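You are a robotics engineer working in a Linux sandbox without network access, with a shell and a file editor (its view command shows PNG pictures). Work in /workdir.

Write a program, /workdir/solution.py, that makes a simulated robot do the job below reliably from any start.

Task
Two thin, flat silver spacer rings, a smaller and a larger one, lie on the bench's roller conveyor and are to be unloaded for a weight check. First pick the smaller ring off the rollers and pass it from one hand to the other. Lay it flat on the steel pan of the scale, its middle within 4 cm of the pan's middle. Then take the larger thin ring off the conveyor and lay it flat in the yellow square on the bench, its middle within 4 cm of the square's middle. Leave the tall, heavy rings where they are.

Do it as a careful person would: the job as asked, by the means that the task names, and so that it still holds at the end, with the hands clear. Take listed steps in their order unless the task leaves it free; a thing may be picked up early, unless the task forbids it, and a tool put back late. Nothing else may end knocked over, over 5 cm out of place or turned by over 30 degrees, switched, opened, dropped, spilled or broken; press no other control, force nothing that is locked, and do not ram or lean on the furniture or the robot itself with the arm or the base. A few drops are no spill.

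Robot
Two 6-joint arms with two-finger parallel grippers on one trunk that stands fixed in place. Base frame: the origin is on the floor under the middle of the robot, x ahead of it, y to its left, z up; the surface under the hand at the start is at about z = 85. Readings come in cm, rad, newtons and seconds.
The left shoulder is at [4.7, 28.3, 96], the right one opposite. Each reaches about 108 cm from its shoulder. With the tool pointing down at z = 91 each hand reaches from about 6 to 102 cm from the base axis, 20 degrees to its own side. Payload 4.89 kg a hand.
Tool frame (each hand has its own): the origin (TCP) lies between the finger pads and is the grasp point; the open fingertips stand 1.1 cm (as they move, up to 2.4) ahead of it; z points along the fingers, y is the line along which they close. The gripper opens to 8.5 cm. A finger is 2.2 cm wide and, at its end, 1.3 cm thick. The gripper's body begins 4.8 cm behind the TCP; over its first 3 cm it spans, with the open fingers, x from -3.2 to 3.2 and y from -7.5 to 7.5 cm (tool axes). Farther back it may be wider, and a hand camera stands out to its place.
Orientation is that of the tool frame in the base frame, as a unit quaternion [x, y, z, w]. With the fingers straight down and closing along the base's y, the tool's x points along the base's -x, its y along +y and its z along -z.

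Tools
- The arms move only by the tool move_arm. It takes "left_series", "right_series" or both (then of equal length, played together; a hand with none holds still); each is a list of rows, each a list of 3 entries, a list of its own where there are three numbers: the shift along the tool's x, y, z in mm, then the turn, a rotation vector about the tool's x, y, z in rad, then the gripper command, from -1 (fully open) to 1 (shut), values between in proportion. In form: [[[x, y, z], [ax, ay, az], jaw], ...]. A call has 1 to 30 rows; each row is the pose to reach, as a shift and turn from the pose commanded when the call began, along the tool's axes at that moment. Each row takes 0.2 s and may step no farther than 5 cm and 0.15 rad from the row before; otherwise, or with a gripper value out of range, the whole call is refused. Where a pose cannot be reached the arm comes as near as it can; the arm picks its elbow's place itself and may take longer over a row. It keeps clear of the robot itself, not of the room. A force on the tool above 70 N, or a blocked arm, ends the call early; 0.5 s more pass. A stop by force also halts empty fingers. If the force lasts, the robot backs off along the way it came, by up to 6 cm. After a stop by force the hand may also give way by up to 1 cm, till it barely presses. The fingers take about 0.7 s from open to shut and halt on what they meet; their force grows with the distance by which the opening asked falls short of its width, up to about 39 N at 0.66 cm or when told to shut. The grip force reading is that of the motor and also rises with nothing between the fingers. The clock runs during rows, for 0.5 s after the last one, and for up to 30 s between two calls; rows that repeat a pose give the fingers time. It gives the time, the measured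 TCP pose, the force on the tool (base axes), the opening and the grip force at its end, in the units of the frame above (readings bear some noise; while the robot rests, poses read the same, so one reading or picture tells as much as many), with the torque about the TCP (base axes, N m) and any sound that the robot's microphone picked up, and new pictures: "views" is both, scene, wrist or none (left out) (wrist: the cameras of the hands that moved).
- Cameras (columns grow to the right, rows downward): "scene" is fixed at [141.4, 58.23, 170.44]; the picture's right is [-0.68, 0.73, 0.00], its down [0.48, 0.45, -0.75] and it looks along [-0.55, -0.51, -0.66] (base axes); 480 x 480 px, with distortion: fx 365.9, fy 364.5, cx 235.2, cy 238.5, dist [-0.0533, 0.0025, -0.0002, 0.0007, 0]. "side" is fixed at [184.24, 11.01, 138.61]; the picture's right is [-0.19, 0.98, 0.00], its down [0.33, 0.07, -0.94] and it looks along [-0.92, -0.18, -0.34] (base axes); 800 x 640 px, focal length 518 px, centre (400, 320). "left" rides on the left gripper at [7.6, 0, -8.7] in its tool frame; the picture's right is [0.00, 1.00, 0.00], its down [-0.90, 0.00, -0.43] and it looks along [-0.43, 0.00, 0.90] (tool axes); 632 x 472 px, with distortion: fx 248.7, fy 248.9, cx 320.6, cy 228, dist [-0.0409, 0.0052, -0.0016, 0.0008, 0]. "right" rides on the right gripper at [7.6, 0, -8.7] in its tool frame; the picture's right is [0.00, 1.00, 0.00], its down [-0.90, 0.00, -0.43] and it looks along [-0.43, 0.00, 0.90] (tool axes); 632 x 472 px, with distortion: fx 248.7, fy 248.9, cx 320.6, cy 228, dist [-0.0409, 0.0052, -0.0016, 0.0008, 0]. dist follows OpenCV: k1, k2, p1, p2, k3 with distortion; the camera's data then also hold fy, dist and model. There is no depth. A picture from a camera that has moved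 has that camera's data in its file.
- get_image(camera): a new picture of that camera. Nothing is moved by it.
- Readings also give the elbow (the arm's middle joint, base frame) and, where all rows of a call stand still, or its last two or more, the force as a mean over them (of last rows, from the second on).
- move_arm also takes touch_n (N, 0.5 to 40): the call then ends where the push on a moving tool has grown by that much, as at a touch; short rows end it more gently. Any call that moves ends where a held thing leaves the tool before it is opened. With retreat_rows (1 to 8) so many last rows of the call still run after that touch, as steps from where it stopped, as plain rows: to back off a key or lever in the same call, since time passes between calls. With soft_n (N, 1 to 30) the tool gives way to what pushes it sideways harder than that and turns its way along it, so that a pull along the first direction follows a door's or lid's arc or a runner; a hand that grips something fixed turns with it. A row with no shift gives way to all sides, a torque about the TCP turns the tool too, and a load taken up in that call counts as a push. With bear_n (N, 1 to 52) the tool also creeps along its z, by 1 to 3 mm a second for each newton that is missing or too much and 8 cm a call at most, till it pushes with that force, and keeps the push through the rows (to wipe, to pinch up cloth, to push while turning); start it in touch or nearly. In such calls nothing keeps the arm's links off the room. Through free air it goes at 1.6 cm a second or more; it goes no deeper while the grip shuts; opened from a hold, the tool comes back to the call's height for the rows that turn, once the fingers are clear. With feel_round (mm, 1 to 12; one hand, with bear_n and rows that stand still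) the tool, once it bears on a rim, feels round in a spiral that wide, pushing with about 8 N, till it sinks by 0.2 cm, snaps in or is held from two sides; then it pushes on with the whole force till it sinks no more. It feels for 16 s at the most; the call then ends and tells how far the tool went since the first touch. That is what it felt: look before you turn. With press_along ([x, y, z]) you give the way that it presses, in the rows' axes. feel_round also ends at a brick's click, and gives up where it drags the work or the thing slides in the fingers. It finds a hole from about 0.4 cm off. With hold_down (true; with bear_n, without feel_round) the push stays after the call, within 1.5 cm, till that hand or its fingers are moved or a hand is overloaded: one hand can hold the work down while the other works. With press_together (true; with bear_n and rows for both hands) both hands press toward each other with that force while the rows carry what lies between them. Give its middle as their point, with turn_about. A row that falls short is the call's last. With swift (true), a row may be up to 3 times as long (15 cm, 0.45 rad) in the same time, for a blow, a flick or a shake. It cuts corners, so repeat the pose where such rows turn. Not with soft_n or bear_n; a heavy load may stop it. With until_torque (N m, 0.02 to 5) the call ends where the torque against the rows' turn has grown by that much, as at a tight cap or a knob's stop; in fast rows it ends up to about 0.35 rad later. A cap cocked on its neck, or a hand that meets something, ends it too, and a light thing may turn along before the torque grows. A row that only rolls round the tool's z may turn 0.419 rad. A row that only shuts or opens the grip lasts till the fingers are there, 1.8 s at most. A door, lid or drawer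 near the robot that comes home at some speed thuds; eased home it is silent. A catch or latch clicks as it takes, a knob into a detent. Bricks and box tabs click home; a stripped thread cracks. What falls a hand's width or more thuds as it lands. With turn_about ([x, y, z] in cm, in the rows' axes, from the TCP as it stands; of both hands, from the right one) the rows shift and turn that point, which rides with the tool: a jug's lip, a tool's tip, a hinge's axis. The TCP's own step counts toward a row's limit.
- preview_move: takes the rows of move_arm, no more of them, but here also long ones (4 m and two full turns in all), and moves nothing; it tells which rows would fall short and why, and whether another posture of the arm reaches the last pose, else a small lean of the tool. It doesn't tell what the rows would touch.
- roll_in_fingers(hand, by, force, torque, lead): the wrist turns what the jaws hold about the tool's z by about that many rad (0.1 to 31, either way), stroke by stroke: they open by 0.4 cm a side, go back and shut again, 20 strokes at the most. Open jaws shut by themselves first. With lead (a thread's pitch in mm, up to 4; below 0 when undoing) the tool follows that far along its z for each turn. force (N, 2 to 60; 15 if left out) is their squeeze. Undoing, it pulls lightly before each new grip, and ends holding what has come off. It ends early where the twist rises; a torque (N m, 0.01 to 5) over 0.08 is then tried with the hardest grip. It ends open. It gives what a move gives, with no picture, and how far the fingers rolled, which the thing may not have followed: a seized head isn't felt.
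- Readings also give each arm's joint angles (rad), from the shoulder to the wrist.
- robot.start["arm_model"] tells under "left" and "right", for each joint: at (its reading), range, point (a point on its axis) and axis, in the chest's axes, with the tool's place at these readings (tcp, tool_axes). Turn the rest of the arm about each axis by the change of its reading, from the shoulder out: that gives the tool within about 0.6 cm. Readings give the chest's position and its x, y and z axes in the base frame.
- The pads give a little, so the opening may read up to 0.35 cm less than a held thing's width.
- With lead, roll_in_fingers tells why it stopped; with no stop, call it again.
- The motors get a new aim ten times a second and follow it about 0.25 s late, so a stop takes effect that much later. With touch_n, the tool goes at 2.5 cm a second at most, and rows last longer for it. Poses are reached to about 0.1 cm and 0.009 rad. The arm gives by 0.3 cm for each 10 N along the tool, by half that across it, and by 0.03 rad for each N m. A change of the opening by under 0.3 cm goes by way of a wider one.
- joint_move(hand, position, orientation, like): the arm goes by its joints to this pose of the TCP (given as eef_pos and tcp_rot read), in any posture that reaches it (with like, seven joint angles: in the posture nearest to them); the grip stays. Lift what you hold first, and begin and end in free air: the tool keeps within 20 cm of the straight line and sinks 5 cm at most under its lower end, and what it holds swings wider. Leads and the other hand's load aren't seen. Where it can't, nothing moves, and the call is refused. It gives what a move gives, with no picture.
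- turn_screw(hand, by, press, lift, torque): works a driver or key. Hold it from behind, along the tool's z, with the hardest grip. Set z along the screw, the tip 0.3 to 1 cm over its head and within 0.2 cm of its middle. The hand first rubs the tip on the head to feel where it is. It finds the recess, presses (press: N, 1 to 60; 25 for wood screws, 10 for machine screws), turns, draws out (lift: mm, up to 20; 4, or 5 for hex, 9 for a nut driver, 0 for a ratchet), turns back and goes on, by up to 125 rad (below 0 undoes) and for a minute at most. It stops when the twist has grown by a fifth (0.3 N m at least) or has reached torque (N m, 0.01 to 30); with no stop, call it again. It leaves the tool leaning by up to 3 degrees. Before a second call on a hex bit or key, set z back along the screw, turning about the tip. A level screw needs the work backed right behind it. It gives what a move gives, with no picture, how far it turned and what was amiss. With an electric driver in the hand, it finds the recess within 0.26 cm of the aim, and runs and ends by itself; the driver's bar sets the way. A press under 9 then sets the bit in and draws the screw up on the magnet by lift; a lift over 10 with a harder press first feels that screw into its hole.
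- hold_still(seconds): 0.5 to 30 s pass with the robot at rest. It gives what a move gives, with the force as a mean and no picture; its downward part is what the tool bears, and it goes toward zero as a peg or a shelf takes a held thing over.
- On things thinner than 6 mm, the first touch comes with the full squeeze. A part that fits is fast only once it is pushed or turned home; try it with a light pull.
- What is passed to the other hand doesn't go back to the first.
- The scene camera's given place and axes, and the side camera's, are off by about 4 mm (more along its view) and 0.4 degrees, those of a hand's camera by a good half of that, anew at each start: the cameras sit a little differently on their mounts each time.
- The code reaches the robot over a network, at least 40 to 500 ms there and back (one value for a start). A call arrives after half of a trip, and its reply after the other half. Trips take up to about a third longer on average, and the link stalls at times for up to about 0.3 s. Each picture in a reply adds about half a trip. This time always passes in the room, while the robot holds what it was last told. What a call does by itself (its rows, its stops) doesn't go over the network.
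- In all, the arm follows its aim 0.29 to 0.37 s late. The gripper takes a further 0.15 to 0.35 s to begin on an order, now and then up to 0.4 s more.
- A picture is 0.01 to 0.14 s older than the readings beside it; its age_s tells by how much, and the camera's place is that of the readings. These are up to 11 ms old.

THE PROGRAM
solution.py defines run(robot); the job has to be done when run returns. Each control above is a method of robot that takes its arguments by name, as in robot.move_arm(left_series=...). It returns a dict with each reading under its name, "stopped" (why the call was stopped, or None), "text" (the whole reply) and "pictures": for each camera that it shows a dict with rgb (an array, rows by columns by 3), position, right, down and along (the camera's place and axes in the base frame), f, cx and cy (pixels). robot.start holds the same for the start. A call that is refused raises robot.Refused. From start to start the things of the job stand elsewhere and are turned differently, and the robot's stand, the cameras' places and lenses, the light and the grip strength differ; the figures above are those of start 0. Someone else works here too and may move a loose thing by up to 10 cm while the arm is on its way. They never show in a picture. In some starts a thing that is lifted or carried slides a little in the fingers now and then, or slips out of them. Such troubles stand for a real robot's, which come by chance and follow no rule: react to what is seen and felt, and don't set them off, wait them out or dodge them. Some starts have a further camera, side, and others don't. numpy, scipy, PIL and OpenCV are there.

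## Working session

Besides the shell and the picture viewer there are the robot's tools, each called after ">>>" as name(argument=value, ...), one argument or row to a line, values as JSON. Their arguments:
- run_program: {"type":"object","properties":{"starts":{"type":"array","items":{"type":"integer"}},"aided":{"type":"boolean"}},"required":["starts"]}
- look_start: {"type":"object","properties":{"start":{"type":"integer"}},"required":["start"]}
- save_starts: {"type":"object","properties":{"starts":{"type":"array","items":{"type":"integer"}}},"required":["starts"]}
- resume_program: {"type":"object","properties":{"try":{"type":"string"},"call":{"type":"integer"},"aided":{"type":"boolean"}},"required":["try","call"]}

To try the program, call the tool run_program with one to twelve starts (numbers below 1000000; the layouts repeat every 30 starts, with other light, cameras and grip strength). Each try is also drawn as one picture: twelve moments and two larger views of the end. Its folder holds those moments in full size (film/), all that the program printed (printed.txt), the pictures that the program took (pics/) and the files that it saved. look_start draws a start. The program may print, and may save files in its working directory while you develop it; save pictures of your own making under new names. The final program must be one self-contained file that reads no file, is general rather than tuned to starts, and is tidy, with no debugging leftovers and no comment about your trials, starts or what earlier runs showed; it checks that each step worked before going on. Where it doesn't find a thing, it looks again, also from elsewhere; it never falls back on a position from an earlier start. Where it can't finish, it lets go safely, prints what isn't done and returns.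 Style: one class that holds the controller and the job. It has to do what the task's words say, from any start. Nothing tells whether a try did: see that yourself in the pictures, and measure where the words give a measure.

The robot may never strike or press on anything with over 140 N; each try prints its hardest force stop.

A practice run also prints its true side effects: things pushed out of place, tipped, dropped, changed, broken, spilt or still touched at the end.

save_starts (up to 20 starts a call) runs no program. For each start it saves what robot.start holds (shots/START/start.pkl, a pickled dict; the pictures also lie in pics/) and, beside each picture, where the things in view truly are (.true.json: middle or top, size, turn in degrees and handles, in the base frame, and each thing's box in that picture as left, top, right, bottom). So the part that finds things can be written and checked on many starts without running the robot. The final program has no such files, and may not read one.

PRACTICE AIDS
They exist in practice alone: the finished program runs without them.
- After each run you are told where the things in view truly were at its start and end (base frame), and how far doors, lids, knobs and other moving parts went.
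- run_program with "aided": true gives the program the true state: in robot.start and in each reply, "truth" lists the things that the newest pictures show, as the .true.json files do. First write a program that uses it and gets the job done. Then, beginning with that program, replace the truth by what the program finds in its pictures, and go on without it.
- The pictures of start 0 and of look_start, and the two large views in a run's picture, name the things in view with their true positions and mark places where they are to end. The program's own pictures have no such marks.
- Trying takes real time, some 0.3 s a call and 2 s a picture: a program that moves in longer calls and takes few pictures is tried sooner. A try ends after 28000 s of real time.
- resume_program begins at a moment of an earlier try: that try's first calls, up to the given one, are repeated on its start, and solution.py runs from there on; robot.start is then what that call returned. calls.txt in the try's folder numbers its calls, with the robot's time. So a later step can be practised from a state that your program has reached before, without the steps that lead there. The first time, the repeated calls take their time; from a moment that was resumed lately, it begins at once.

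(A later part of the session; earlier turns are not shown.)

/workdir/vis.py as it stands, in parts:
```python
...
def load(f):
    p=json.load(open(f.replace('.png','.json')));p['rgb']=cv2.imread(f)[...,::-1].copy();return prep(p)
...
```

```bash
cd /workdir && sed -n 325,640p core.py
```

```text
    # ------------------------------------------------------- passing and laying

    def hand_over(self):
        """Pass the small ring, level and low over the bare bench, from left to right."""
        if not self.transport("left", np.append(self.meeting_place()[:2], CARRY_LOW + 1.0), 0.0):
            return False
        ring = self.held_ring("left")
        position, axes = self.taking_pose(ring)
        self.travel("right", position + (0.0, -10.0, 8.0), axes, PINCH_GAP)
        for height in (3.5, 2.0, 2.0):
            self.move("right", position + height * ring.normal, axes, step=2.0, touch_n=6)
            if not self.check_hold("left"):
                return False
            ring, aimed = self.held_ring("left"), position
            position, axes = self.taking_pose(ring)
            if np.linalg.norm(position - aimed) < 0.4:
                break
        if not self.grasp("right", ring, position, axes):
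            self.park("right")
            if self.check_hold("left"):
                self.set_down("left")
            return False
        self.let_go("left")
        self.passed = self.holding("right")
        self.back_off("left", ring.normal)
        self.park("left")
        return self.check_hold("right")

    def meeting_place(self):
        return self.square.origin + self.square.axes @ (-SQUARE_SIDE / 2, 0.0, THICK / 2)

    def taking_pose(self, ring):
        """The right hand's pinch, across the ring from the left hand's."""
        position, axes = self.pose("left")
        tilt = Rotation.align_vectors([ring.normal], [UP])[0].as_matrix()
        across = tilt.T @ (position + TIP * axes[:, 2] - ring.centre)
        turn = np.arctan2(-across[0], across[1])
        fingers = Rotation.from_rotvec(-turn * UP).apply(tilt.T @ axes[:, 2])
        lean = min(np.arctan2(fingers[0], -fingers[2]) - LEAN_APART, 0.0)
        return self.pinch_pose(ring, turn, 1, lean, below=0.2)

    def lay(self, hand, goal):
        """Carry the held ring to the goal and set it down there. False if it was lost on the way."""
        twist = self.posture(hand, *self.pose(hand))[1]
        turn = self.plan_laying(hand, self.held[hand], goal, twist)[1]
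        return self.transport(hand, goal + 3.0 * UP, turn) and self.set_down(hand, goal, turn)

    def plan_laying(self, hand, held, goal, twist_now):
        """The (cost, turn) with which the hand best lays the ring at the goal."""
        options = []
        for turn in np.radians(np.arange(-130, 131, 10)):
            stretch, twist = self.posture(hand, *self.level_pose(held, goal + 3.0 * UP, turn))
            cost = 0.1 * abs(twist - twist_now) + 12.0 * max(stretch - 0.93, 0.0) + 100.0 * max(stretch - MAX_STRETCH, 0.0)
            options.append((cost + 10.0 * (abs(twist - twist_now) > 2.7 or abs(twist) > 2.5), turn))
        return min(options)

    def level_pose(self, held, centre, turn):
        """The tool pose that holds the ring level with its middle at the given place."""
        upright = self.hand_axes(turn, 0.0)
        axes = Rotation.align_vectors([UP], [upright @ held.normal])[0].as_matrix() @ upright
        return centre - axes @ held.centre, axes

    def transport(self, hand, target, turn):
        """Carry the ring to the target, keeping it level, low and away from the controls."""
        points = self.route(self.held_ring(hand).centre, target)
        axes = self.pose(hand)[1]
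        first_turn = np.arctan2(-axes[0, 1], axes[1, 1])
        lengths = np.cumsum([np.linalg.norm((b - a)[:2]) for a, b in zip(points, points[1:])]) + 1e-6
        for point, share in zip(points[1:], lengths / lengths[-1]):
            position, axes = self.level_pose(self.held[hand], point, first_turn + share * (turn - first_turn))
            if not self.carry(hand, self.within_reach(hand, position, axes), axes):
                return False
        return self.check_hold(hand)

    def route(self, start, end):
        """Waypoints from start to end that go round the control box and the scale's display."""
        corners = [start[:2]]
        x, y, _ = self.conveyor.axes.T @ (start - self.conveyor.origin)
        if y > -8.0:
            crossing = max(y, 25.0) if x > 0.0 else y
            corners += [(self.conveyor.origin + self.conveyor.axes @ point)[:2]
                        for point in ((x, crossing, 0.0), (min(x, -13.0), crossing, 0.0), (-13.0, -12.0, 0.0))]
        if end[2] > PAN_TOP and np.hypot(*(end - self.pan.origin)[:2]) < PAN_SIDE / 2:
            x, y, _ = self.pan.axes.T @ (start - self.pan.origin)
            if x < -10.0 or y > 26.0:
                corners.append((self.pan.origin + self.pan.axes @ (-6.0, 25.0, 0.0))[:2])
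        corners.append(end[:2])
        heights = [max(CARRY_LOW, self.surface(np.linspace(a, b, 25), 8.0).max() + 3.0)
                   for a, b in zip(corners, corners[1:])]
        points = [np.append(corner, max(before, after))
                  for corner, before, after in zip(corners, [0.0] + heights, heights + [end[2]])] + [end]
        return [start] + [a for a, b in zip(points, points[1:]) if np.linalg.norm(b - a) > 0.5] + [end]

    def carry(self, hand, position, axes, step=3.0, **options):
        self.move(hand, position, axes, step=step, **options)
        return self.holding(hand) or self.lost(hand)

    def set_down(self, hand, goal=None, turn=None):
        """Lower the ring till it touches, let go and lift the hand. Without a goal: right here."""
        position, axes = self.pose(hand)
        if goal is None:
            goal = self.held_ring(hand).centre
            goal[2] = self.surface(goal, RADIUS[self.held[hand].name]) + THICK / 2
            position = position + goal - self.held_ring(hand).centre
        else:
            position, axes = self.level_pose(self.held[hand], goal, turn)
            position = self.within_reach(hand, position, axes)
        if not self.carry(hand, position + 1.5 * UP, axes, step=1.5):
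            return False
        if not self.carry(hand, position - 0.8 * UP, axes, step=0.25, touch_n=2):
            return False
        self.let_go(hand)
        self.back_off(hand)
        return True

    # ------------------------------------------------------ finding the furniture

    def survey(self):
        """Find the square, the pan and the conveyor: roughly from afar, then from above."""
        views = [self.view(picture) for picture in self.robot.start["pictures"].values()]
        middle, whole = np.array([80.0, 0.0, 0.0]), (55.0, 90.0)
        for spot in ((75.0, -15.0), (75.0, -50.0), (65.0, 15.0), None):
            square = self.find_square(views, middle, whole)
            pan = square and self.find_pan(views, square, middle, whole)
            conveyor = square and self.find_conveyor(views, square, middle, whole)
            if pan and conveyor:
                break
            if spot is None:
                raise RuntimeError("the square, the pan or the conveyor was not found")
            views.append(self.look("right", np.append(spot, BENCH), 42.0))
        near = (22.0, 22.0)
        views = [self.look("right", square.origin, 40.0)]
        self.square = self.find_square(views, square.origin, near) or square
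        self.conveyor = self.find_conveyor(views, self.square, conveyor.origin, near) or conveyor
        views = [self.look("right", pan.origin, 36.0)]
        self.pan = self.find_pan(views, self.square, pan.origin, near) or pan

    def find_square(self, views, middle, half):
        def tape(rgb):
            return self.edge_field(np.minimum(rgb[..., :1], rgb[..., 1:2]) - rgb[..., 2:], 1.0, 3.0)
        field, points = self.plane_map(views, np.append(middle[:2], BENCH), half, tape)
        return self.best_square(field, points, SQUARE_SIDE, 1.5, 0.12)

    def find_pan(self, views, square, middle, half):
        field, points = self.plane_map(views, np.append(middle[:2], PAN_TOP), half,
                                       lambda rgb: self.edge_field(rgb, 0.8, 3.0))
        apart = np.linalg.norm((points - square.origin)[..., :2], axis=2) > 0.8 * PAN_SIDE
        return self.best_square(field, points, PAN_SIDE, 1.0, 0.12, apart)

    def find_conveyor(self, views, square, middle, half):
        """Find the green button with the red one beside it; the conveyor is square to the tape."""
        def colours(rgb):
            red, green, blue = np.moveaxis(rgb, 2, 0)
            both = np.dstack([green - np.maximum(red, blue), red - np.maximum(green, blue)])
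            return cv2.GaussianBlur(both, (0, 0), 1.5) - cv2.GaussianBlur(both, (0, 0), 6.0)
        field, points = self.plane_map(views, np.append(middle[:2], BUTTON_TOP), half, colours)
        cell = points[0, 1, 0] - points[0, 0, 0]
        options = []
        for quarter in range(4):
            axes = square.axes @ Rotation.from_rotvec(quarter * np.pi / 2 * UP).as_matrix()
            red = ndimage.shift(field[..., 1], -axes[1::-1, 0] * BUTTON_PITCH / cell, order=1)
            score = np.minimum(field[..., 0], red)
            best = np.unravel_index(score.argmax(), score.shape)
            options.append(SimpleNamespace(origin=points[best], axes=axes, score=score[best]))
        best = max(options, key=lambda frame: frame.score)
        return best if best.score > 8.0 else None

    def plane_map(self, views, middle, half, feature, cell=0.4):
        """A feature of the pictures on a level plane, averaged over the cameras that see each point."""
        total, count = 0.0, 0.0
        for view in views:
            rgb, valid, points = self.rectify(view, middle, UP, half, cell)
            if view.on_hand:
                valid &= ndimage.minimum_filter(rgb.max(axis=2), 3) > 35
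            total = total + feature(rgb) * valid[..., None]
            count = count + valid[..., None]
        return total / np.maximum(count, 1), points

    @staticmethod
    def best_square(field, points, side, blur, least, allowed=1.0):
        """The square with edges along all four sides and none inside, or None."""
        cell = points[0, 1, 0] - points[0, 0, 0]
        rows, columns = field.shape[:2]
        length, reach = int(side / cell) | 1, side / cell / 2
        inside = cv2.blur(np.hypot(field[..., 0], field[..., 1]), (int(0.8 * length),) * 2)
        field = cv2.GaussianBlur(field, (0, 0), blur)

        def best_at(yaw):
            cos, sin = np.cos(yaw), np.sin(yaw)
            along = field[..., 0] * np.cos(2 * yaw) + field[..., 1] * np.sin(2 * yaw)
            sides = []
            for sign, (dx, dy) in ((1, (cos, sin)), (-1, (-sin, cos))):
                kernel = np.zeros((length, length), np.float32)
                steps = np.linspace(-0.95 * reach, 0.95 * reach, 4 * length)
                np.add.at(kernel, (np.rint(length // 2 + steps * dx).astype(int),
                                   np.rint(length // 2 - steps * dy).astype(int)), sign / len(steps))
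                lines = cv2.filter2D(along, -1, kernel, borderType=cv2.BORDER_CONSTANT)
                sides += [cv2.warpAffine(lines, np.array([[1, 0, way * dx], [0, 1, way * dy]]), (columns, rows))
                          for way in (-reach, reach)]
            score = (0.6 * np.mean(sides, axis=0) + 0.4 * np.min(sides, axis=0) - 0.5 * inside) * allowed
            peak = np.unravel_index(score.argmax(), score.shape)
            return SimpleNamespace(origin=points[peak], axes=Rotation.from_rotvec(yaw * UP).as_matrix(), score=score[peak])

        best = max(map(best_at, np.radians(np.arange(-45, 45, 5))), key=lambda frame: frame.score)
        outline = np.abs(np.abs((points - best.origin) @ best.axes).max(axis=2) - side / 2) < 1.5
        best = best_at(np.angle(np.square(field[outline] @ (1, 1j)).sum()) / 4)
        return best if best.score > least else None

    def furniture(self):
        return (self.conveyor, CONVEYOR_BLOCKS), (self.pan, SCALE_BLOCKS)

    @staticmethod
    def block_gaps(frame, blocks, points):
        """The level distance from each point to each block; negative inside."""
        local = (np.atleast_2d(points)[:, :2] - frame.origin[:2]) @ frame.axes[:2, :2]
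        x0, x1, y0, y1, _ = np.array(blocks).T
        x, y = local[:, :1], local[:, 1:]
        return np.max([x0 - x, x - x1, y0 - y, y - y1], axis=0)

    def surface(self, points, margin):
        """The height of the highest furniture within the margin of each point."""
        heights = [np.where(self.block_gaps(frame, blocks, points) < margin, np.array(blocks)[:, 4], 0.0).max(axis=1)
                   for frame, blocks in self.furniture()]
        return BENCH + np.max(heights, axis=0).reshape(np.shape(points)[:-1])

    # ---------------------------------------------------------- finding the rings

    def find_ring(self, hand, name):
        for spot in self.places_to_look(hand, name):
            ring = self.inspect(hand, name, spot) if self.can_look(hand, spot) else None
            if ring is not None:
                return ring
        raise RuntimeError("it was not found")

    def places_to_look(self, hand, name):
        """Where the ring was last and round about, then wherever wider views suggest."""
        last = self.last_seen[name]
        if last is not None:
            for offset in ((0.0, 0.0), (0.0, 16.0), (-14.0, 0.0), (14.0, 0.0), (0.0, -16.0)):
                spot = last.centre[:2] + offset
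                yield np.append(spot, self.surface(spot, 0.0))
        bed = self.conveyor.origin + self.conveyor.axes @ (18.0, 28.0, 0.0)
        for spot in (bed, self.square.origin, bed + self.conveyor.axes @ (-30.0, 0.0, 0.0), self.pan.origin):
            if self.can_look(hand, spot):
                views = [self.look(hand, spot, 34.0)] + [self.picture(camera) for camera in self.fixed_cameras]
                yield from self.ring_guesses(views, name)

    def ring_guesses(self, views, name):
        """The likeliest places of a ring lying flat on the bench, the rollers or the pan."""
        peaks = []
        for index, view in enumerate(views):
            for level in (BENCH, ROLLER_TOP):
                middle = np.append(self.square.origin[:2], level + THICK / 2)
                peaks += [(score, index, centre)
                          for score, centre in self.ring_peaks(view, name, middle, UP, (45.0, 90.0), 6)
                          if self.surface(centre, -2.0) <= level + 2.0 and level <= self.surface(centre, 2.0)]
        votes = []
        for _, _, centre in peaks:
            support = [max([score for score, index, other in peaks
                            if index == camera and np.linalg.norm(other - centre) < 3.5], default=0.2)
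                       for camera in range(len(views))]
            votes.append((sum(support) + max(support), centre))
        guesses = []
        for _, centre in sorted(votes, key=lambda vote: -vote[0]):
            if all(np.linalg.norm(centre - guess) > 8.0 for guess in guesses):
                guesses.append(centre)
        return guesses[:2]

    def inspect(self, hand, name, spot, confirm=True):
        """Find the ring near the spot with the hand's camera; None if it is not seen there."""
        for swing in (0.0, 0.6):
            view = self.look(hand, spot, max(21.0, BENCH + 26.0 - spot[2]), swing)
            rings = self.rings_near(view, name, spot)
            self.last_seen.update(rings)
            ring = rings.get(name)
            if ring is not None:
                if confirm and ring.score < CERTAIN:
                    return self.inspect(hand, name, ring.centre + 15.0 * ring.normal * (1, 1, 0), confirm=False)
                return ring
        return None

    def rings_near(self, view, wanted, spot):
        """The rings seen near the spot, by name. One outline is never taken for both."""
        fits = [fit for name in RADIUS for fit in self.resting_fits(view, name, self.lying_poses(view, name, spot))]
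        if not any(fit.name == wanted and fit.flat and fit.score > CERTAIN for fit in fits):
            fits += self.resting_fits(view, wanted, self.leaning_poses(view, wanted, spot))
        rings = {}
        for fit in sorted(fits, key=lambda fit: -fit.score):
            ray = self.unit(fit.centre - view.position)
            if all(np.linalg.norm(np.cross(ring.centre - view.position, ray)) > 4.0 for ring in rings.values()):
                rings.setdefault(fit.name, fit)
        return rings

    def resting_fits(self, view, name, poses):
        fits = [self.fit_ring(view, name, *pose, 0.4, 0.06) for pose in poses]
        return [self.settled(fit) for fit in fits
                if fit.score > SURE and self.unit(view.position - fit.centre) @ fit.normal > 0.45 and self.rests(fit)]

    def lying_poses(self, view, name, spot):
        """The likeliest (centre, normal) of a ring that lies about flat."""
        return [(centre, UP) for level in (BENCH, ROLLER_TOP, RAIL_TOP)
                for _, centre in self.ring_peaks(view, name, np.append(spot[:2], level + THICK / 2), UP, (30.0, 30.0), 3)
                if self.surface(centre, -2.0) <= level + 2.0 and level <= self.surface(centre, 4.0)]

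    def leaning_poses(self, view, name, spot):
        """The likeliest (centre, normal) of a ring that stands on the bench and leans on the furniture."""
        blurred = SimpleNamespace(**{**vars(view), "edges": cv2.GaussianBlur(view.edges, (0, 0), 2.0)})
        steps = np.arange(-20.0, 20.0, 0.4)
        feet = np.array([(spot[0] + x, spot[1] + y, BENCH) for x in steps for y in steps])
        feet = feet[self.surface(feet, 0.5) == BENCH]
        poses = []
        for away, tilt in itertools.product([*self.square.axes.T[:2], *-self.square.axes.T[:2]], np.radians(range(26, 80, 7))):
            normal, slope = np.cos(tilt) * UP + np.sin(tilt) * away, np.sin(tilt) * UP - np.cos(tilt) * away
            rest = min((ROLLER_TOP - BENCH) / slope[2], 2 * RADIUS[name]) * slope
            near = (self.surface(feet + rest, 2.5) > BENCH) & (self.surface(feet + rest, -1.5) == BENCH)
            centres = feet[near] + RADIUS[name] * slope + normal * THICK / 2
```

```bash
cd /workdir && grep -v '  move\|  grip' runs/014_start4/log.txt | tail -70 | cut -c1-330; cat runs/014_start4/printed.txt | tail -30
```

```text
[205.2]   pic right ('small', array([ 80.4, -26. ,  85.4]), 0) ('large', array([85. , 48. , 91.4]), 0)
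[205.2] GRASP right 0.85 small [ 80.61 -26.    85.4 ] tilt [0. 0.] s 0.85 ERR [0.21 0.   0.  ] truetilt 0
[212.6]   pic right ('small', array([ 80.6, -25.8,  88.4]), 0) ('large', array([85. , 48. , 91.4]), 0)
[212.6] HOLD right 0.83 [-0.17 -5.37  2.06] [ 0.  0. -1.] small [ 80.72 -25.88  88.37] tilt [0.22 0.18] s 0.00 ERR [ 0.12 -0.08 -0.03] truetilt 0
[212.6] PICKED True
[217.4]   pic scene ('small', array([ 80.6, -26.1,  85.4]), 0) ('large', array([85. , 48. , 91.4]), 0)
[217.4] DROPPED small [ 81.04 -27.91  94.09] (array([ 80.6, -26.1,  85.4]), 0)
[217.4] LOST right [ 81.04 -27.91  94.09]
[221.3]   pic right ('small', array([ 80.6, -26.1,  85.4]), 0) ('large', array([85. , 48. , 91.4]), 0)
[221.3] near small [ 81.04 -27.91  85.  ] small [ 80.73 -26.17  85.4 ] tilt [0. 0.] s 1.02 ERR [ 0.13 -0.07  0.  ] truetilt 0
[221.3] GRIP right (10, -1, 0, -0.05, np.float64(4.8), array([0.83, 0.07]))
[227.2]   pic right ('small', array([ 80.6, -26.1,  85.4]), 0) ('large', array([85. , 48. , 91.4]), 0)
[227.2] GRASP right 0.81 small [ 80.8  -26.15  85.4 ] tilt [0. 0.] s 0.81 ERR [ 0.2  -0.05  0.  ] truetilt 0
[234.4]   pic right ('small', array([ 80.9, -26. ,  88.3]), 0) ('large', array([85. , 48. , 91.4]), 0)
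[234.4] HOLD right 0.82 [-0.15 -5.37  2.04] [-0.  0. -1.] small [ 81.06 -26.03  88.35] tilt [0.1  0.12] s 0.00 ERR [ 0.16 -0.03  0.05] truetilt 0
[234.4] PICKED True
[238.7]   pic right ('small', array([ 83.9, -48.4,  94.3]), 0) ('large', array([85. , 48. , 91.4]), 0)
[238.7] HOLD right 0.77 [-0.15 -5.35  2.05] [-0.  0. -1.] small [ 84.05 -48.51  94.29] tilt [0.14 0.25] s 0.00 ERR [ 0.15 -0.11 -0.01] truetilt 0
[249.3]   pic right ('small', array([ 84. , -48.3,  91.4]), 0) ('large', array([85. , 48. , 91.4]), 0)
[249.3] near small [ 84.2 -48.4  91.4] small [ 84.09 -48.43  91.4 ] tilt [0. 0.] s 1.03 ERR [ 0.09 -0.13  0.  ] truetilt 0
[258.2]   pic left ('small', array([ 84. , -48.3,  91.4]), 0) ('large', array([85. , 48. , 91.4]), 0)
[258.2] near large [84.7  48.08 91.  ] large [84.71 47.89 91.4 ] tilt [0. 0.] s 0.80 ERR [-0.29 -0.11  0.  ] truetilt 0
[258.2] GRIP left (20, -1, 0, -0.05, 10.0, array([0.85, 0.02]))
[266.3]   pic left ('small', array([ 84. , -48.3,  91.4]), 0) ('large', array([85. , 48. , 91.4]), 0)
[266.3] GRASP left 0.77 large [84.77 47.86 91.4 ] tilt [0. 0.] s 0.77 ERR [-0.23 -0.14  0.  ] truetilt 0
[274.1]   pic left ('small', array([ 84. , -48.3,  91.4]), 0) ('large', array([84.4, 47.9, 94.2]), 0)
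[274.1] HOLD left 0.68 [ 0.5  -6.47  1.99] [-0.    0.02 -1.  ] large [84.13 47.75 94.24] tilt [-0.14  0.51] s 0.00 ERR [-0.27 -0.15  0.04] truetilt 0
[274.1] PICKED True
[280.9]   pic scene ('small', array([ 84. , -48.3,  91.4]), 0) ('large', array([59.1, 48. , 89. ]), 30)
[280.9] DROPPED large [62.77 47.58 95.19] (array([59.1, 48. , 89. ]), 30)
[280.9] LOST left [62.77 47.58 95.19]
[285.0]   pic left ('small', array([ 84. , -48.3,  91.4]), 0) ('large', array([59.1, 48. , 89. ]), 30)
[285.0] near large [62.77 47.58 85.  ] large [59.33 47.87 86.19] tilt [ 3.31 -5.39] s 0.49 ERR [ 0.23 -0.13 -2.81] truetilt 30
[292.3]   pic left ('small', array([ 84. , -48.3,  91.4]), 0) ('large', array([59.1, 48. , 89. ]), 30)
[292.3] near large [60.19 46.46 86.19] small [58.   47.97 87.15] tilt [  6.41 -11.95] s 0.44 ERR [-26.    96.27  -4.25] truetilt 0
[300.2]   pic left ('small', array([ 84. , -48.3,  91.4]), 0) ('large', array([59.1, 48. , 89. ]), 30)
[300.2] near large [60.19 46.46 86.19] large [58.79 47.66 89.25] tilt [-29.79   0.5 ] s 0.94 ERR [-0.31 -0.34  0.25] truetilt 30
[300.2] GRIP left (20, 1, 0, 0.4, np.float64(2.7), array([0.4 , 0.07]))
[310.5]   pic left ('small', array([ 84. , -48.3,  91.4]), 0) ('large', array([59.1, 48. , 89. ]), 30)
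[310.5] GRASP left 0.81 large [58.63 47.87 89.04] tilt [-28.99   0.69] s 0.81 ERR [-0.47 -0.13  0.04] truetilt 30
[317.8]   pic left ('small', array([ 84. , -48.3,  91.4]), 0) ('large', array([58.1, 47.8, 91.7]), 29)
[317.8] HOLD left 0.65 [0.15 6.51 1.94] [-0.01 -0.01 -1.  ] large [57.86 47.7  91.41] tilt [-28.26   0.36] s 0.00 ERR [-0.24 -0.1  -0.29] truetilt 29
[317.8] PICKED True
[327.6]   pic scene ('small', array([ 84. , -48.3,  91.4]), 0) ('large', array([56.1, 47.3, 85.4]), 0)
[327.6] DROPPED large [60.49 47.69 95.05] (array([56.1, 47.3, 85.4]), 0)
[327.6] LOST left [60.49 47.69 95.05]
[331.7]   pic left ('small', array([ 84. , -48.3,  91.4]), 0) ('large', array([56.1, 47.3, 85.4]), 0)
[331.7] near large [60.49 47.69 85.  ] large [55.88 47.17 85.82] tilt [4.   3.58] s 0.98 ERR [-0.22 -0.13  0.42] truetilt 0
[338.6]   pic left ('small', array([ 84. , -48.3,  91.4]), 0) ('large', array([56.1, 47.3, 85.4]), 0)
[338.6] near large [55.88 47.17 85.  ] large [55.83 47.15 85.4 ] tilt [0. 0.] s 0.99 ERR [-0.27 -0.15  0.  ] truetilt 0
[342.4]   pic left ('small', array([ 84. , -48.3,  91.4]), 0) ('large', array([56.1, 47.3, 85.4]), 0)
[342.4] near large [55.83 47.15 85.  ] large [55.81 47.17 85.4 ] tilt [0. 0.] s 0.98 ERR [-0.29 -0.13  0.  ] truetilt 0
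[346.4]   pic left ('small', array([ 84. , -48.3,  91.4]), 0) ('large', array([56.1, 47.3, 85.4]), 0)
[346.4] near large [55.81 47.17 85.  ] large [55.82 47.13 85.4 ] tilt [0. 0.] s 0.99 ERR [-0.28 -0.17  0.  ] truetilt 0
[350.4]   pic left ('small', array([ 84. , -48.3,  91.4]), 0) ('large', array([56.1, 47.3, 85.4]), 0)
[350.4] near large [55.82 47.13 85.  ] large [55.85 47.15 85.4 ] tilt [0. 0.] s 0.98 ERR [-0.25 -0.15  0.  ] truetilt 0
[354.6]   pic left ('small', array([ 84. , -48.3,  91.4]), 0) ('large', array([56.1, 47.3, 85.4]), 0)
[354.6] near large [55.85 47.15 85.  ] large [55.8  47.17 85.4 ] tilt [0. 0.] s 0.99 ERR [-0.3  -0.13  0.  ] truetilt 0
[359.1]   pic left ('small', array([ 84. , -48.3,  91.4]), 0) ('large', array([56.1, 47.3, 85.4]), 0)
[359.1] near large [55.8  47.17 85.  ] large [55.83 47.16 85.4 ] tilt [0. 0.] s 0.99 ERR [-0.27 -0.14  0.  ] truetilt 0
[364.0]   pic left ('small', array([ 84. , -48.3,  91.4]), 0) ('large', array([56.1, 47.3, 85.4]), 0)
[364.0] near large [55.83 47.16 85.  ] large [55.82 47.17 85.4 ] tilt [0. 0.] s 0.98 ERR [-0.28 -0.13  0.  ] truetilt 0
[368.4]   pic left ('small', array([ 84. , -48.3,  91.4]), 0) ('large', array([56.1, 47.3, 85.4]), 0)
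[368.4] near large [55.82 47.17 85.  ] large [55.82 47.16 85.4 ] tilt [0. 0.] s 0.99 ERR [-0.28 -0.14  0.  ] truetilt 0
[372.9]   pic left ('small', array([ 84. , -48.3,  91.4]), 0) ('large', array([56.1, 47.3, 85.4]), 0)
[372.9] near large [55.82 47.16 85.  ] large [55.82 47.17 85.4 ] tilt [0. 0.] s 0.98 ERR [-0.28 -0.13  0.  ] truetilt 0
[377.6]   pic left ('small', array([ 84. , -48.3,  91.4]), 0) ('large', array([56.1, 47.3, 85.4]), 0)
[377.6] near large [55.82 47.17 85.  ] large [55.79 47.14 85.4 ] tilt [0. 0.] s 0.98 ERR [-0.31 -0.16  0.  ] truetilt 0
[382.0]   pic left ('small', array([ 84. , -48.3,  91.4]), 0) ('large', array([56.1, 47.3, 85.4]), 0)
[382.0] near large [55.79 47.14 85.  ] large [55.82 47.18 85.4 ] tilt [0. 0.] s 0.99 ERR [-0.28 -0.12  0.  ] truetilt 0
The small ring has slipped out of the left hand.
The small ring has slipped out of the left hand.
The small ring has slipped out of the left hand.
The small ring has slipped out of the right hand.
The small ring has slipped out of the right hand.
The small ring has slipped out of the right hand.
The large ring has slipped out of the left hand.
The large ring has slipped out of the left hand.
Starting over with the large ring: there is no clear grip on it
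Starting over with the large ring: there is no clear grip on it
Starting over with the large ring: there is no clear grip on it
Starting over with the large ring: there is no clear grip on it
Starting over with the large ring: there is no clear grip on it
Starting over with the large ring: there is no clear grip on it
Starting over with the large ring: there is no clear grip on it
Starting over with the large ring: there is no clear grip on it
Starting over with the large ring: there is no clear grip on it
Starting over with the large ring: there is no clear grip on it
Starting over with the large ring: there is no clear grip on it
Starting over with the large ring: there is no clear grip on it
Giving up: the large ring could not be brought to its place
Not done: laying the large ring in the square
```

```bash
cd /workdir && for s in 27 0; do echo == $s; grep 'near\|DROPPED\|PICKED F\|GRIP' runs/014_start$s/log.txt | cut -c1-260 | awk '{k=$0; sub(/^\[[0-9.]*\] /,"",k); print}' | head -75; done | sed 's/np.float64//; s/array//g' | cut -c1-210
```

```text
== 27
[23.9] near small [98.35 32.1  91.4 ] small [97.93 32.37 91.4 ] tilt [0. 0.] s 0.80 ERR [-0.47 -0.23  0.  ] truetilt 0
[23.9] GRIP left (20, -1, 15, -0.05, (7.1), ([0.92, 0.26]))
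[47.7] DROPPED small [67.89 38.53 96.25] (([65.6, 37.1, 89. ]), 38)
[52.3] near small [67.89 38.53 85.  ] small [65.15 36.87 89.25] tilt [-35.72   0.11] s 0.92 ERR [-0.45 -0.23  0.25] truetilt 38
[52.3] GRIP left (140, -1, 15, 0.4, (5.3), ([0.46, 2.47]))
[87.1] DROPPED small [65.58 38.46 95.29] (([59. , 38.3, 85.4]), 0)
[91.5] near small [65.58 38.46 85.  ] small [58.62 38.14 85.89] tilt [7.06 2.59] s 1.00 ERR [-0.38 -0.16  0.49] truetilt 0
[91.5] GRIP left (20, -1, 15, -0.05, 10.0, ([0.47, 0.06]))
[111.4] PICKED False
[114.8] near small [58.62 38.14 85.  ] small [54.82 30.23 85.4 ] tilt [0. 0.] s 0.97 ERR [-0.48 -0.17  0.  ] truetilt 0
[114.8] GRIP left (10, -1, 15, -0.05, 10.0, ([0.4 , 0.03]))
[142.9] DROPPED small [67.13 38.61 96.32] (([62.7, 39.2, 85.4]), 0)
[147.3] near small [67.13 38.61 85.  ] small [62.33 39.02 85.4 ] tilt [0. 0.] s 1.01 ERR [-0.37 -0.18  0.  ] truetilt 0
[147.3] GRIP left (20, -1, 15, -0.05, (7.6), ([0.47, 0.07]))
[205.6] DROPPED small [ 85.23 -30.35  94.  ] (([ 84.9, -27.3,  88.5]), 33)
[211.2] near small [ 85.23 -30.35  85.  ] small [ 85.15 -27.2   88.28] tilt [ 0.13 30.63] s 0.84 ERR [ 0.25  0.1  -0.22] truetilt 33
[211.2] GRIP right (0, 1, 0, 0.4, (1.8), ([ 0.9 , -0.16]))
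[234.2] DROPPED small [ 85.69 -28.4   94.08] (([ 85.6, -26.8,  88.4]), 31)
[238.7] near small [ 85.69 -28.4   85.  ] small [ 85.83 -26.64  88.09] tilt [-0.03 28.7 ] s 0.85 ERR [ 0.23  0.16 -0.31] truetilt 31
[238.7] GRIP right (0, 1, 0, 0.4, (2.3), ([ 0.91, -0.14]))
[261.2] DROPPED small [ 86.64 -29.27  94.02] (([ 86.4, -27.9,  88.7]), 34)
[265.6] near small [ 86.64 -29.27  85.  ] small [ 86.65 -27.79  88.49] tilt [ 0.12 32.02] s 0.90 ERR [ 0.25  0.11 -0.21] truetilt 34
[265.6] GRIP right (60, -1, 0, -0.05, (4.7), ([0.89, 0.78]))
[299.9] near small [ 89.8 -48.4  91.4] small [ 89.98 -48.54  91.4 ] tilt [0. 0.] s 0.97 ERR [0.28 0.06 0.  ] truetilt 0
[315.3] near large [87.35 52.1  91.4 ] large [87.22 52.   91.4 ] tilt [0. 0.] s 0.82 ERR [-0.38 -0.3   0.  ] truetilt 0
[315.3] GRIP left (20, -1, 0, -0.05, 10.0, ([ 0.89, -0.02]))
[338.4] DROPPED large [66.22 51.43 95.3 ] (([62.7, 51.7, 85.4]), 0)
[343.0] near large [66.22 51.43 85.  ] large [62.38 51.4  85.4 ] tilt [0. 0.] s 1.01 ERR [-0.32 -0.3   0.  ] truetilt 0
[343.0] GRIP left (30, -1, 0, -0.05, (6.2), ([0.57, 0.  ]))
[369.7] DROPPED large [69.08 51.24 95.3 ] (([64.6, 51.8, 89. ]), 32)
[374.1] near large [69.08 51.24 85.  ] small [63.67 51.64 86.5 ] tilt [1.69 4.4 ] s 0.43 ERR [-26.03 100.24  -4.9 ] truetilt 0
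[382.6] near large [69.08 51.24 85.  ] large [64.43 51.45 89.27] tilt [-30.5    0.67] s 0.79 ERR [-0.17 -0.35  0.27] truetilt 32
[382.6] GRIP left (0, 1, -30, 0.4, (4.7), ([ 0.61, -0.29]))
[412.7] DROPPED large [68.2  51.61 95.18] (([62.7, 51.5, 85.4]), 0)
[418.1] near large [68.2  51.61 85.  ] large [62.43 51.29 85.82] tilt [5.53 2.16] s 0.96 ERR [-0.27 -0.21  0.42] truetilt 0
[426.2] near large [62.43 51.29 85.  ] large [62.32 51.26 85.4 ] tilt [0. 0.] s 1.02 ERR [-0.38 -0.24  0.  ] truetilt 0
[432.0] near large [62.32 51.26 85.  ] large [62.31 51.26 85.4 ] tilt [0. 0.] s 1.02 ERR [-0.39 -0.24  0.  ] truetilt 0
[438.6] near large [62.31 51.26 85.  ] large [62.32 51.27 85.4 ] tilt [0. 0.] s 1.01 ERR [-0.38 -0.23  0.  ] truetilt 0
[445.3] near large [62.32 51.27 85.  ] large [62.31 51.27 85.4 ] tilt [0. 0.] s 1.01 ERR [-0.39 -0.23  0.  ] truetilt 0
[453.3] near large [62.31 51.27 85.  ] large [62.31 51.27 85.4 ] tilt [0. 0.] s 1.02 ERR [-0.39 -0.23  0.  ] truetilt 0
[458.7] near large [62.31 51.27 85.  ] large [62.32 51.24 85.4 ] tilt [0. 0.] s 1.02 ERR [-0.38 -0.26  0.  ] truetilt 0
[464.8] near large [62.32 51.24 85.  ] large [62.31 51.26 85.4 ] tilt [0. 0.] s 1.02 ERR [-0.39 -0.24  0.  ] truetilt 0
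[470.1] near large [62.31 51.26 85.  ] large [62.34 51.27 85.4 ] tilt [0. 0.] s 1.02 ERR [-0.36 -0.23  0.  ] truetilt 0
[475.3] near large [62.34 51.27 85.  ] large [62.31 51.28 85.4 ] tilt [0. 0.] s 1.02 ERR [-0.39 -0.22  0.  ] truetilt 0
[480.9] near large [62.31 51.28 85.  ] large [62.32 51.24 85.4 ] tilt [0. 0.] s 1.01 ERR [-0.38 -0.26  0.  ] truetilt 0
== 0
[23.4] near small [91.95 28.9  91.4 ] small [91.8  28.95 91.4 ] tilt [0. 0.] s 0.82 ERR [ 0.3  -0.05  0.  ] truetilt 0 large [93.09 45.76 91.4 ] tilt [0. 0.] s 0.75 ERR [ 0.29 -0.04  0.  ] truetilt 0
[23.4] GRIP left (20, -1, 15, -0.05, (1.8), ([0.85, 0.3 ]))
[47.4] DROPPED small [66.92 33.56 94.96] (([66.3, 32.9, 89.2]), 41)
[52.3] near small [66.92 33.56 85.  ] small [66.61 32.94 89.09] tilt [-38.51  -0.26] s 0.92 ERR [ 0.31  0.04 -0.11] truetilt 41
[52.3] GRIP left (-60, -1, 15, -0.05, (1.4), ([ 0.44, -1.24]))
[81.8] DROPPED small [66.   33.52 95.25] (([61.7, 34.2, 85.4]), 0)
[86.4] near small [66.   33.52 85.  ] small [62.02 34.23 85.4 ] tilt [0. 0.] s 1.01 ERR [0.32 0.03 0.  ] truetilt 0
[86.4] GRIP left (10, -1, 15, -0.05, (7.6), ([ 0.48, -0.03]))
[109.3] near small [59.93 34.12 85.  ] small [61.03 34.01 85.4 ] tilt [0. 0.] s 0.99 ERR [0.23 0.01 0.  ] truetilt 0
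[109.3] GRIP left (10, -1, 15, -0.05, (8.6), ([ 0.46, -0.03]))
[127.2] PICKED False
[131.8] near small [61.14 34.09 85.  ] small [61.16 34.23 85.4 ] tilt [0. 0.] s 1.01 ERR [0.26 0.03 0.  ] truetilt 0
[131.8] GRIP left (10, -1, 15, -0.05, (8.5), ([ 0.47, -0.03]))
[157.6] DROPPED small [66.88 34.4  95.17] (([63.1, 34.9, 85.4]), 0)
[162.1] near small [66.88 34.4  85.  ] small [63.39 34.9  85.4 ] tilt [0. 0.] s 1.03 ERR [ 0.29 -0.    0.  ] truetilt 0
[162.1] GRIP left (10, -1, 15, -0.05, (6.3), ([ 0.49, -0.04]))
[188.9] near small [58.14 -2.24 85.  ] small [58.13  9.79 85.4 ] tilt [0. 0.] s 0.90 ERR [ 0.23 -0.11  0.  ] truetilt 0
[188.9] GRIP left (-10, -1, 15, -0.05, (7.4), ([0.53, 0.07]))
[245.5] DROPPED small [ 84.04 -33.2   94.03] (([ 83.7, -29.9,  85.4]), 0)
[251.3] near small [ 84.04 -33.2   85.  ] small [ 83.54 -29.94  85.4 ] tilt [0. 0.] s 0.98 ERR [-0.16 -0.04  0.  ] truetilt 0
[251.3] GRIP right (0, -1, 0, -0.05, (6.1), ([ 0.86, -0.05]))
[272.7] DROPPED small [ 84.73 -35.36  94.07] (([ 84.8, -32.1,  88.4]), 32)
[277.3] near small [ 84.73 -35.36  85.  ] small [ 84.62 -32.08  88.22] tilt [ 0.25 29.72] s 0.82 ERR [-0.18  0.02 -0.18] truetilt 32
[277.3] GRIP right (10, 1, 0, -0.05, (1.8), ([0.89, 0.09]))
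[301.7] DROPPED small [ 85.55 -35.76  93.95] (([ 85.6, -32.6,  88.5]), 33)
[306.2] near small [ 85.55 -35.76  85.  ] small [ 85.47 -32.56  88.39] tilt [ 0.12 31.24] s 0.86 ERR [-0.13  0.04 -0.11] truetilt 33
[306.2] GRIP right (60, -1, 0, -0.05, (4.7), ([0.85, 0.85]))
[345.1] near small [ 89.  -53.2  91.4] small [ 89.02 -53.11  91.4 ] tilt [0. 0.] s 0.86 ERR [-0.08  0.09  0.  ] truetilt 0
[354.1] near large [93.09 45.76 91.  ] large [93.11 45.82 91.4 ] tilt [0. 0.] s 0.83 ERR [0.31 0.02 0.  ] truetilt 0
[354.1] GRIP left (50, -1, 0, -0.05, 10.0, ([0.91, 0.61]))
[379.1] DROPPED large [68.68 45.99 95.28] (([64.7, 45.8, 89.1]), 32)
[384.6] near large [68.68 45.99 85.  ] large [64.98 45.88 89.02] tilt [-30.72  -0.33] s 0.87 ERR [ 0.28  0.08 -0.08] truetilt 32
[384.6] GRIP left (0, -1, -30, 0.4, (4.3), ([ 0.62, -0.4 ]))
[404.3] PICKED False
[408.5] near large [64.26 45.81 85.  ] large [63.2  46.06 85.4 ] tilt [0. 0.] s 1.02 ERR [0.3  0.06 0.  ] truetilt 0
[408.5] GRIP left (30, -1, 0, -0.05, (5.6), ([0.56, 0.1 ]))
[436.4] DROPPED large [67.94 45.79 95.34] (([64.4, 46. , 89. ]), 31)
[440.9] near large [67.94 45.79 85.  ] large [64.67 46.01 88.9 ] tilt [-29.85  -0.58] s 0.89 ERR [ 0.27  0.01 -0.1 ] truetilt 31
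[440.9] GRIP left (0, -1, -30, 0.4, (4.6), ([ 0.63, -0.4 ]))
[471.8] DROPPED large [68.63 45.57 95.13] (([64.5, 45.6, 89. ]), 32)
[476.9] near large [68.63 45.57 85.  ] large [64.74 45.63 88.96] tilt [-30.56  -0.14] s 0.86 ERR [ 0.24  0.03 -0.04] truetilt 32
[476.9] GRIP left (0, -1, -30, 0.4, (4.5), ([ 0.62, -0.4 ]))
[523.6] near large [ 84.2 -13.6  85.4] large [ 84.41 -13.91  85.4 ] tilt [0. 0.] s 0.95 ERR [ 0.31 -0.21  0.  ] truetilt 0
[534.3] near large [ 84.2 -13.6  85.4] large [ 83.99 -13.8   85.4 ] tilt [0. 0.] s 0.98 ERR [-0.11 -0.1   0.  ] truetilt 0
[540.6] near small [ 89.  -53.2  91.4] small [ 88.99 -53.13  91.4 ] tilt [0. 0.] s 0.88 ERR [-0.11  0.07  0.  ] truetilt 0
```

```bash
cd /workdir && awk -F'[][]' '$2>=91 && $2<=115' runs/014_start27/log.txt | cut -c1-250; echo; awk -F'[][]' '($2>=86 && $2<=128) || ($2>=384 && $2<=405)' runs/014_start0/log.txt | cut -c1-230
```

```text
[91.5]   move left [ 66.17  38.54 102.88] err [-0.05  0.12 -0.12] 0.006 F [0.3, 0.5, 0.6] gap 8.54 el 1.651 
[91.5]   pic left ('small', array([59. , 38.3, 85.4]), 0) ('large', array([87.6, 52.3, 91.4]), 0)
[91.5] near small [65.58 38.46 85.  ] small [58.62 38.14 85.89] tilt [7.06 2.59] s 1.00 ERR [-0.38 -0.16  0.49] truetilt 0
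[91.5] GRIP left (20, -1, 15, -0.05, 10.0, array([0.47, 0.06]))
[99.1]   move left [ 56.89  43.28 101.93] err [-0.08 -0.   -0.07] 0.009 F [0.0, 0.9, 0.1] gap 3.63 el 1.948 
[100.8]   move left [57.04 43.36 92.17] err [0.07 0.08 0.02] 0.007 F [0.1, 0.8, 0.4] gap 3.63 el 2.091 
[100.8]   pic left ('small', array([59. , 38.3, 85.4]), 0) ('large', array([87.6, 52.3, 91.4]), 0)
[100.8] GRASP left 0.79 small [58.66 37.97 85.4 ] tilt [0. 0.] s 0.79 ERR [-0.34 -0.33  0.  ] truetilt 0
[103.9]   move left [56.22 42.79 89.2 ] err [-0.02 -0.05  0.07] 0.003 F [0.5, 0.0, -0.4] gap 3.63 el 2.248 
[105.7]   move left [56.26 42.91 87.61] err [ 0.02  0.07 -0.02] 0.003 F [0.7, -0.3, -0.1] gap 3.63 el 2.262 
[107.5]   grip left F [0.4, 0.7, 0.2] gap 0.02 24.4 
[109.6]   grip left F [-0.5, 0.2, -0.5] gap 3.59 0.1 
[111.4]   move left [56.2  42.97 91.6 ] err [-0.05  0.07  0.  ] 0.000 F [0.3, 0.1, -0.1] gap 3.59 el 2.22 
[111.4] PICKED False
[113.0]   move left [ 56.09  43.11 103.07] err [-0.11  0.14  0.07] 0.000 F [0.6, -0.5, 0.3] gap 3.59 el 2.044 
[114.8]   move left [ 59.26  37.99 102.81] err [-0.01 -0.1  -0.19] 0.003 F [-1.3, 0.2, 0.4] gap 8.52 el 1.836 
[114.8]   pic left ('small', array([55.3, 30.4, 85.4]), 0) ('large', array([87.6, 52.3, 91.4]), 0)
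[114.8] near small [58.62 38.14 85.  ] small [54.82 30.23 85.4 ] tilt [0. 0.] s 0.97 ERR [-0.48 -0.17  0.  ] truetilt 0
[114.8] GRIP left (10, -1, 15, -0.05, 10.0, array([0.4 , 0.03]))

[86.4]   move left [ 66.64  33.6  102.99] err [ 0.    0.17 -0.01] 0.006 F [-0.3, -0.7, -0.1] gap 8.51 el 1.618 
[86.4]   pic left ('small', array([61.7, 34.2, 85.4]), 0) ('large', array([92.8, 45.8, 91.4]), 0)
[86.4] near small [66.   33.52 85.  ] small [62.02 34.23 85.4 ] tilt [0. 0.] s 1.01 ERR [0.32 0.03 0.  ] truetilt 0
[86.4] GRIP left (10, -1, 15, -0.05, np.float64(7.6), array([ 0.48, -0.03]))
[92.6]   move left [ 60.34  39.22 101.7 ] err [-0.13 -0.22 -0.3 ] 0.002 F [-0.1, 0.7, -0.7] gap 3.69 el 1.967 
[94.3]   move left [60.62 39.53 91.87] err [0.15 0.09 0.24] 0.002 F [0.6, -0.1, 0.8] gap 3.69 el 2.105 
[94.3]   pic left ('small', array([61.7, 34.2, 85.4]), 0) ('large', array([92.8, 45.8, 91.4]), 0)
[94.3] GRASP left 0.84 small [62.  34.3 85.4] tilt [0. 0.] s 0.84 ERR [0.3 0.1 0. ] truetilt 0
[97.0]   move left [60.52 39.56 89.07] err [ 0.07  0.05 -0.06] 0.002 F [0.2, 0.0, 0.0] gap 3.63 el 2.136 
[98.9]   move left [60.51 39.48 87.7 ] err [ 0.06 -0.03  0.07] 0.002 F [-0.5, 0.3, -0.8] gap 3.67 el 2.149 
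[101.0]   grip left F [-0.5, 0.1, 0.2] gap 1.35 39.0 
[102.9]   move left [60.39 39.56 90.62] err [-0.12  0.08 -0.09] 0.002 F [0.1, -0.4, -1.5] gap 1.35 el 2.124 
[102.9]   pic left ('small', array([61.9, 34.5, 88.3]), 0) ('large', array([92.8, 45.8, 91.4]), 0)
[102.9] HOLD left 0.68 [-0.26 -5.28  2.47] [-0.26  0.01 -0.97] small [62.19 34.52 88.3 ] tilt [-0.04  0.33] s 0.00 ERR [0.29 0.02 0.  ] truetilt 0
[102.9] PICKED True
[105.4]   move left [59.05 39.39 98.62] err [-0.07 -0.1   0.27] 0.004 F [0.0, 0.4, -0.7] gap 0.0 el 2.054 
[105.4] LOST left [59.93 34.12 96.28]
[107.8]   move left [ 59.13  39.46 103.01] err [0.08 0.07 0.01] 0.000 F [0.9, -0.5, -0.7] gap 0.0 el 1.979 
[107.8]   move left [ 59.13  39.46 103.01] err [0.08 0.07 0.01] 0.000 F [0.9, -0.5, -0.7] gap 0.0 el 1.979 
[109.3]   move left [ 60.49  34.1  102.83] err [-0.09  0.07 -0.17] 0.003 F [0.3, 0.4, 0.5] gap 8.49 el 1.792 
[109.3]   pic left ('small', array([60.8, 34. , 85.4]), 0) ('large', array([92.8, 45.8, 91.4]), 0)
[109.3] near small [59.93 34.12 85.  ] small [61.03 34.01 85.4 ] tilt [0. 0.] s 0.99 ERR [0.23 0.01 0.  ] truetilt 0
[109.3] GRIP left (10, -1, 15, -0.05, np.float64(8.6), array([ 0.46, -0.03]))
[115.6]   move left [ 59.47  39.17 102.11] err [-0.02 -0.05  0.11] 0.005 F [0.3, -0.2, 0.4] gap 3.62 el 1.981 
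[117.3]   move left [59.53 39.11 91.6 ] err [ 0.04 -0.11 -0.03] 0.009 F [0.4, 0.0, 0.6] gap 3.62 el 2.14 
[117.3]   pic left ('small', array([60.8, 34. , 85.4]), 0) ('large', array([92.8, 45.8, 91.4]), 0)
[117.3] GRASP left 0.87 small [61.12 34.09 85.4 ] tilt [0. 0.] s 0.87 ERR [0.32 0.09 0.  ] truetilt 0
[120.0]   move left [59.63 39.28 89.13] err [ 0.06 -0.02 -0.  ] 0.004 F [-0.1, 0.1, 0.3] gap 3.62 el 2.159 
[121.9]   move left [59.53 39.39 87.74] err [-0.04  0.09  0.11] 0.005 F [-0.6, -0.4, -0.4] gap 3.62 el 2.171 
[123.4]   move left [59.53 39.37 87.64] err [-0.04  0.07  0.01] 0.008 F [0.9, 0.0, 0.7] gap 3.62 el 2.173 
[125.6]   grip left F [0.2, -0.1, -0.3] gap 1.39 39.1 
[127.2]   move left [59.54 39.36 90.61] err [ 0.02  0.   -0.02] 0.002 F [-0.6, -0.4, -0.3] gap 0.0 el 2.147 
[127.2] LOST left [61.14 34.09 88.39]
[127.2] PICKED False
[384.6]   move left [ 69.26  46.12 102.93] err [-0.06  0.09 -0.07] 0.007 F [-0.2, -0.4, -0.2] gap 8.52 el 1.55 
[384.6]   pic left ('small', array([ 89.1, -53.2,  91.4]), 0) ('large', array([64.7, 45.8, 89.1]), 32)
[384.6] near large [68.68 45.99 85.  ] large [64.98 45.88 89.02] tilt [-30.72  -0.33] s 0.87 ERR [ 0.28  0.08 -0.08] truetilt 32
[384.6] GRIP left (0, -1, -30, 0.4, np.float64(4.3), array([ 0.62, -0.4 ]))
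[394.3]   move left [ 62.88  52.42 102.11] err [ 0.02 -0.03  0.11] 0.005 F [-0.4, 0.0, 0.5] gap 3.63 el 1.696 
[395.8]   move left [62.82 52.49 94.46] err [-0.04  0.04 -0.14] 0.007 F [0.3, 0.3, -0.3] gap 3.63 el 1.817 
[395.8]   pic left ('small', array([ 89.1, -53.2,  91.4]), 0) ('large', array([64.7, 45.8, 89.1]), 32)
[395.8] GRASP left 0.78 large [65.01 45.87 89.02] tilt [-30.29  -0.04] s 0.78 ERR [ 0.31  0.07 -0.08] truetilt 32
[398.6]   move left [64.19 52.45 92.42] err [-0.07 -0.02 -0.04] 0.006 F [0.1, 0.0, -0.2] gap 3.63 el 1.791 
[400.5]   move left [65.23 52.42 91.37] err [ 0.17 -0.05  0.18] 0.004 F [-0.1, -0.1, -0.7] gap 3.63 el 1.78 
[402.6]   grip left F [-0.4, 0.7, -0.4] gap 1.47 39.0 
[404.3]   move left [64.47 52.36 94.1 ] err [ 0.04 -0.06 -0.  ] 0.002 F [-0.2, -0.4, 0.5] gap 0.52 el 1.77 
[404.3] LOST left [64.26 45.81 91.8 ]
[404.3] PICKED False
```

```bash
cd /workdir && python3 - <<'E'
import json,glob
f=sorted(glob.glob('shots/0/**/*.true.json',recursive=True)); print(f)
for t in json.load(open([x for x in f if 'side' in x][0])): print(t) if isinstance(t,dict) else print(t)
E
cat t5.py; cat t4.py
```

```text
['shots/0/pics/000_left.true.json', 'shots/0/pics/000_right.true.json', 'shots/0/pics/000_scene.true.json', 'shots/0/pics/000_side.true.json']
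time_s
things

import pickle,time,sys,numpy as np
from types import SimpleNamespace as NS
import core
np.set_printoptions(precision=2,suppress=True,linewidth=200)
J=core.RingUnloader(NS(start=pickle.load(open('shots/4/start.pkl','rb'))))
for f in sys.argv[1:]:
  for k,d in enumerate(pickle.load(open(f,'rb'))):
    J.square,J.pan,J.conveyor=d['frames']
    v=NS(**d['view']);v.rgb=v.rgb.astype(np.float32);v.edges=J.edge_field(v.rgb,0.8,1.2)
    t0=time.time();R=J.rings_near(v,d['name'],d['spot']);r=R.get(d['name']);o=R.get(J.other(d['name']))
    print(k,d['name'],*d['truth'],'->',r and f"err {r.centre-d['truth'][0]} tilt {np.degrees(np.arccos(r.normal[2])):.0f} s {r.score:.2f} (best {d['fit'].score:.2f})",'| other',o and f'{o.centre} t {np.degrees(np.arccos(o.normal[2])):.0f} {o.score:.2f}',f'{time.time()-t0:.1f}s')
import pickle,time,sys,numpy as np
from types import SimpleNamespace as NS
import core
from vis import truth
np.set_printoptions(precision=2,suppress=True,linewidth=200)
for s in range(30):
    st=pickle.load(open(f'shots/{s}/start.pkl','rb'));T=truth(s)
    J=core.RingUnloader(NS(start=st))
    line=f'{s:2d}'
    for names in (('scene','left','right','side'),('scene','left','right')):
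        t0=time.time()
        views=[J.view(st['pictures'][n]) for n in names]
        mid,whole=np.array([80.,0,0]),(55,90)
        sq=J.find_square(views,mid,whole);pan=sq and J.find_pan(views,sq,mid,whole);cv=sq and J.find_conveyor(views,sq,mid,whole)
        f=lambda F,t:'None' if F is None else f'{F.score:.2f} e{np.hypot(*(F.origin-t)[:2]):.1f} y{np.degrees(np.arctan2(F.axes[1,0],F.axes[0,0])):.0f}'
        line+=f" | {f(sq,T['yellow square'])}; {f(pan,T['scale pan'])}; {f(cv,T['yellow square']+[-13,22.7,0])}"
    print(line,f'{time.time()-t0:.1f}')
print(J.arms,J.posture('left',*J.pose('left')),st['left_joint angles'],J.hand_axes(0,.26))
```

```bash
cd /workdir && python3 - <<'E'
import json,glob
for t in json.load(open('shots/0/pics/000_side.true.json'))['things']: print(t)
E
```

```text
{'name': 'small spacer ring', 'centre': [91.5, 29.0, 91.4], 'size': [12.0, 11.7, 0.8], 'yaw': -95.0, 'tilt': 0, 'foot_top_z': [91.0, 91.8], 'box': [551, 379, 619, 413]}
{'name': 'scale pan', 'top': [89.5, -53.5, 91.0], 'size': [32.0, 32.0], 'yaw': -90.0}
{'name': 'large spacer ring', 'centre': [92.8, 45.8, 91.4], 'size': [14.4, 14.0, 0.8], 'yaw': -97.0, 'tilt': 0, 'foot_top_z': [91.0, 91.8], 'box': [638, 386, 728, 430]}
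{'name': 'yellow square', 'top': [84.0, -14.0, 85.0], 'size': [34.0, 34.0], 'yaw': -90.0}
{'name': 'track start button', 'centre': [71.0, 8.7, 91.7], 'handles': [[71.0, 8.7, 92.1]], 'moves': 'slides', 'axis': [0.0, 0.0, -1.0], 'now': -0.0, 'shut_open': [0.0, 0.4], 'box': [477, 341, 486, 348]}
{'name': 'track stop button', 'centre': [76.5, 8.7, 91.7], 'handles': [[76.5, 8.7, 92.1]], 'moves': 'slides', 'axis': [0.0, 0.0, -1.0], 'now': -0.0, 'shut_open': [0.0, 0.4], 'box': [475, 350, 485, 358]}
{'name': 'track direction switch', 'centre': [83.5, 8.7, 92.3], 'handles': [[83.5, 8.7, 93.1]], 'moves': 'turns', 'axis': [0.0, 0.0, -1.0], 'pivot': [83.5, 8.7, 91.0], 'now': 0.0, 'shut_open': [0.0, 70.0], 'box': [471, 354, 487, 372]}
```

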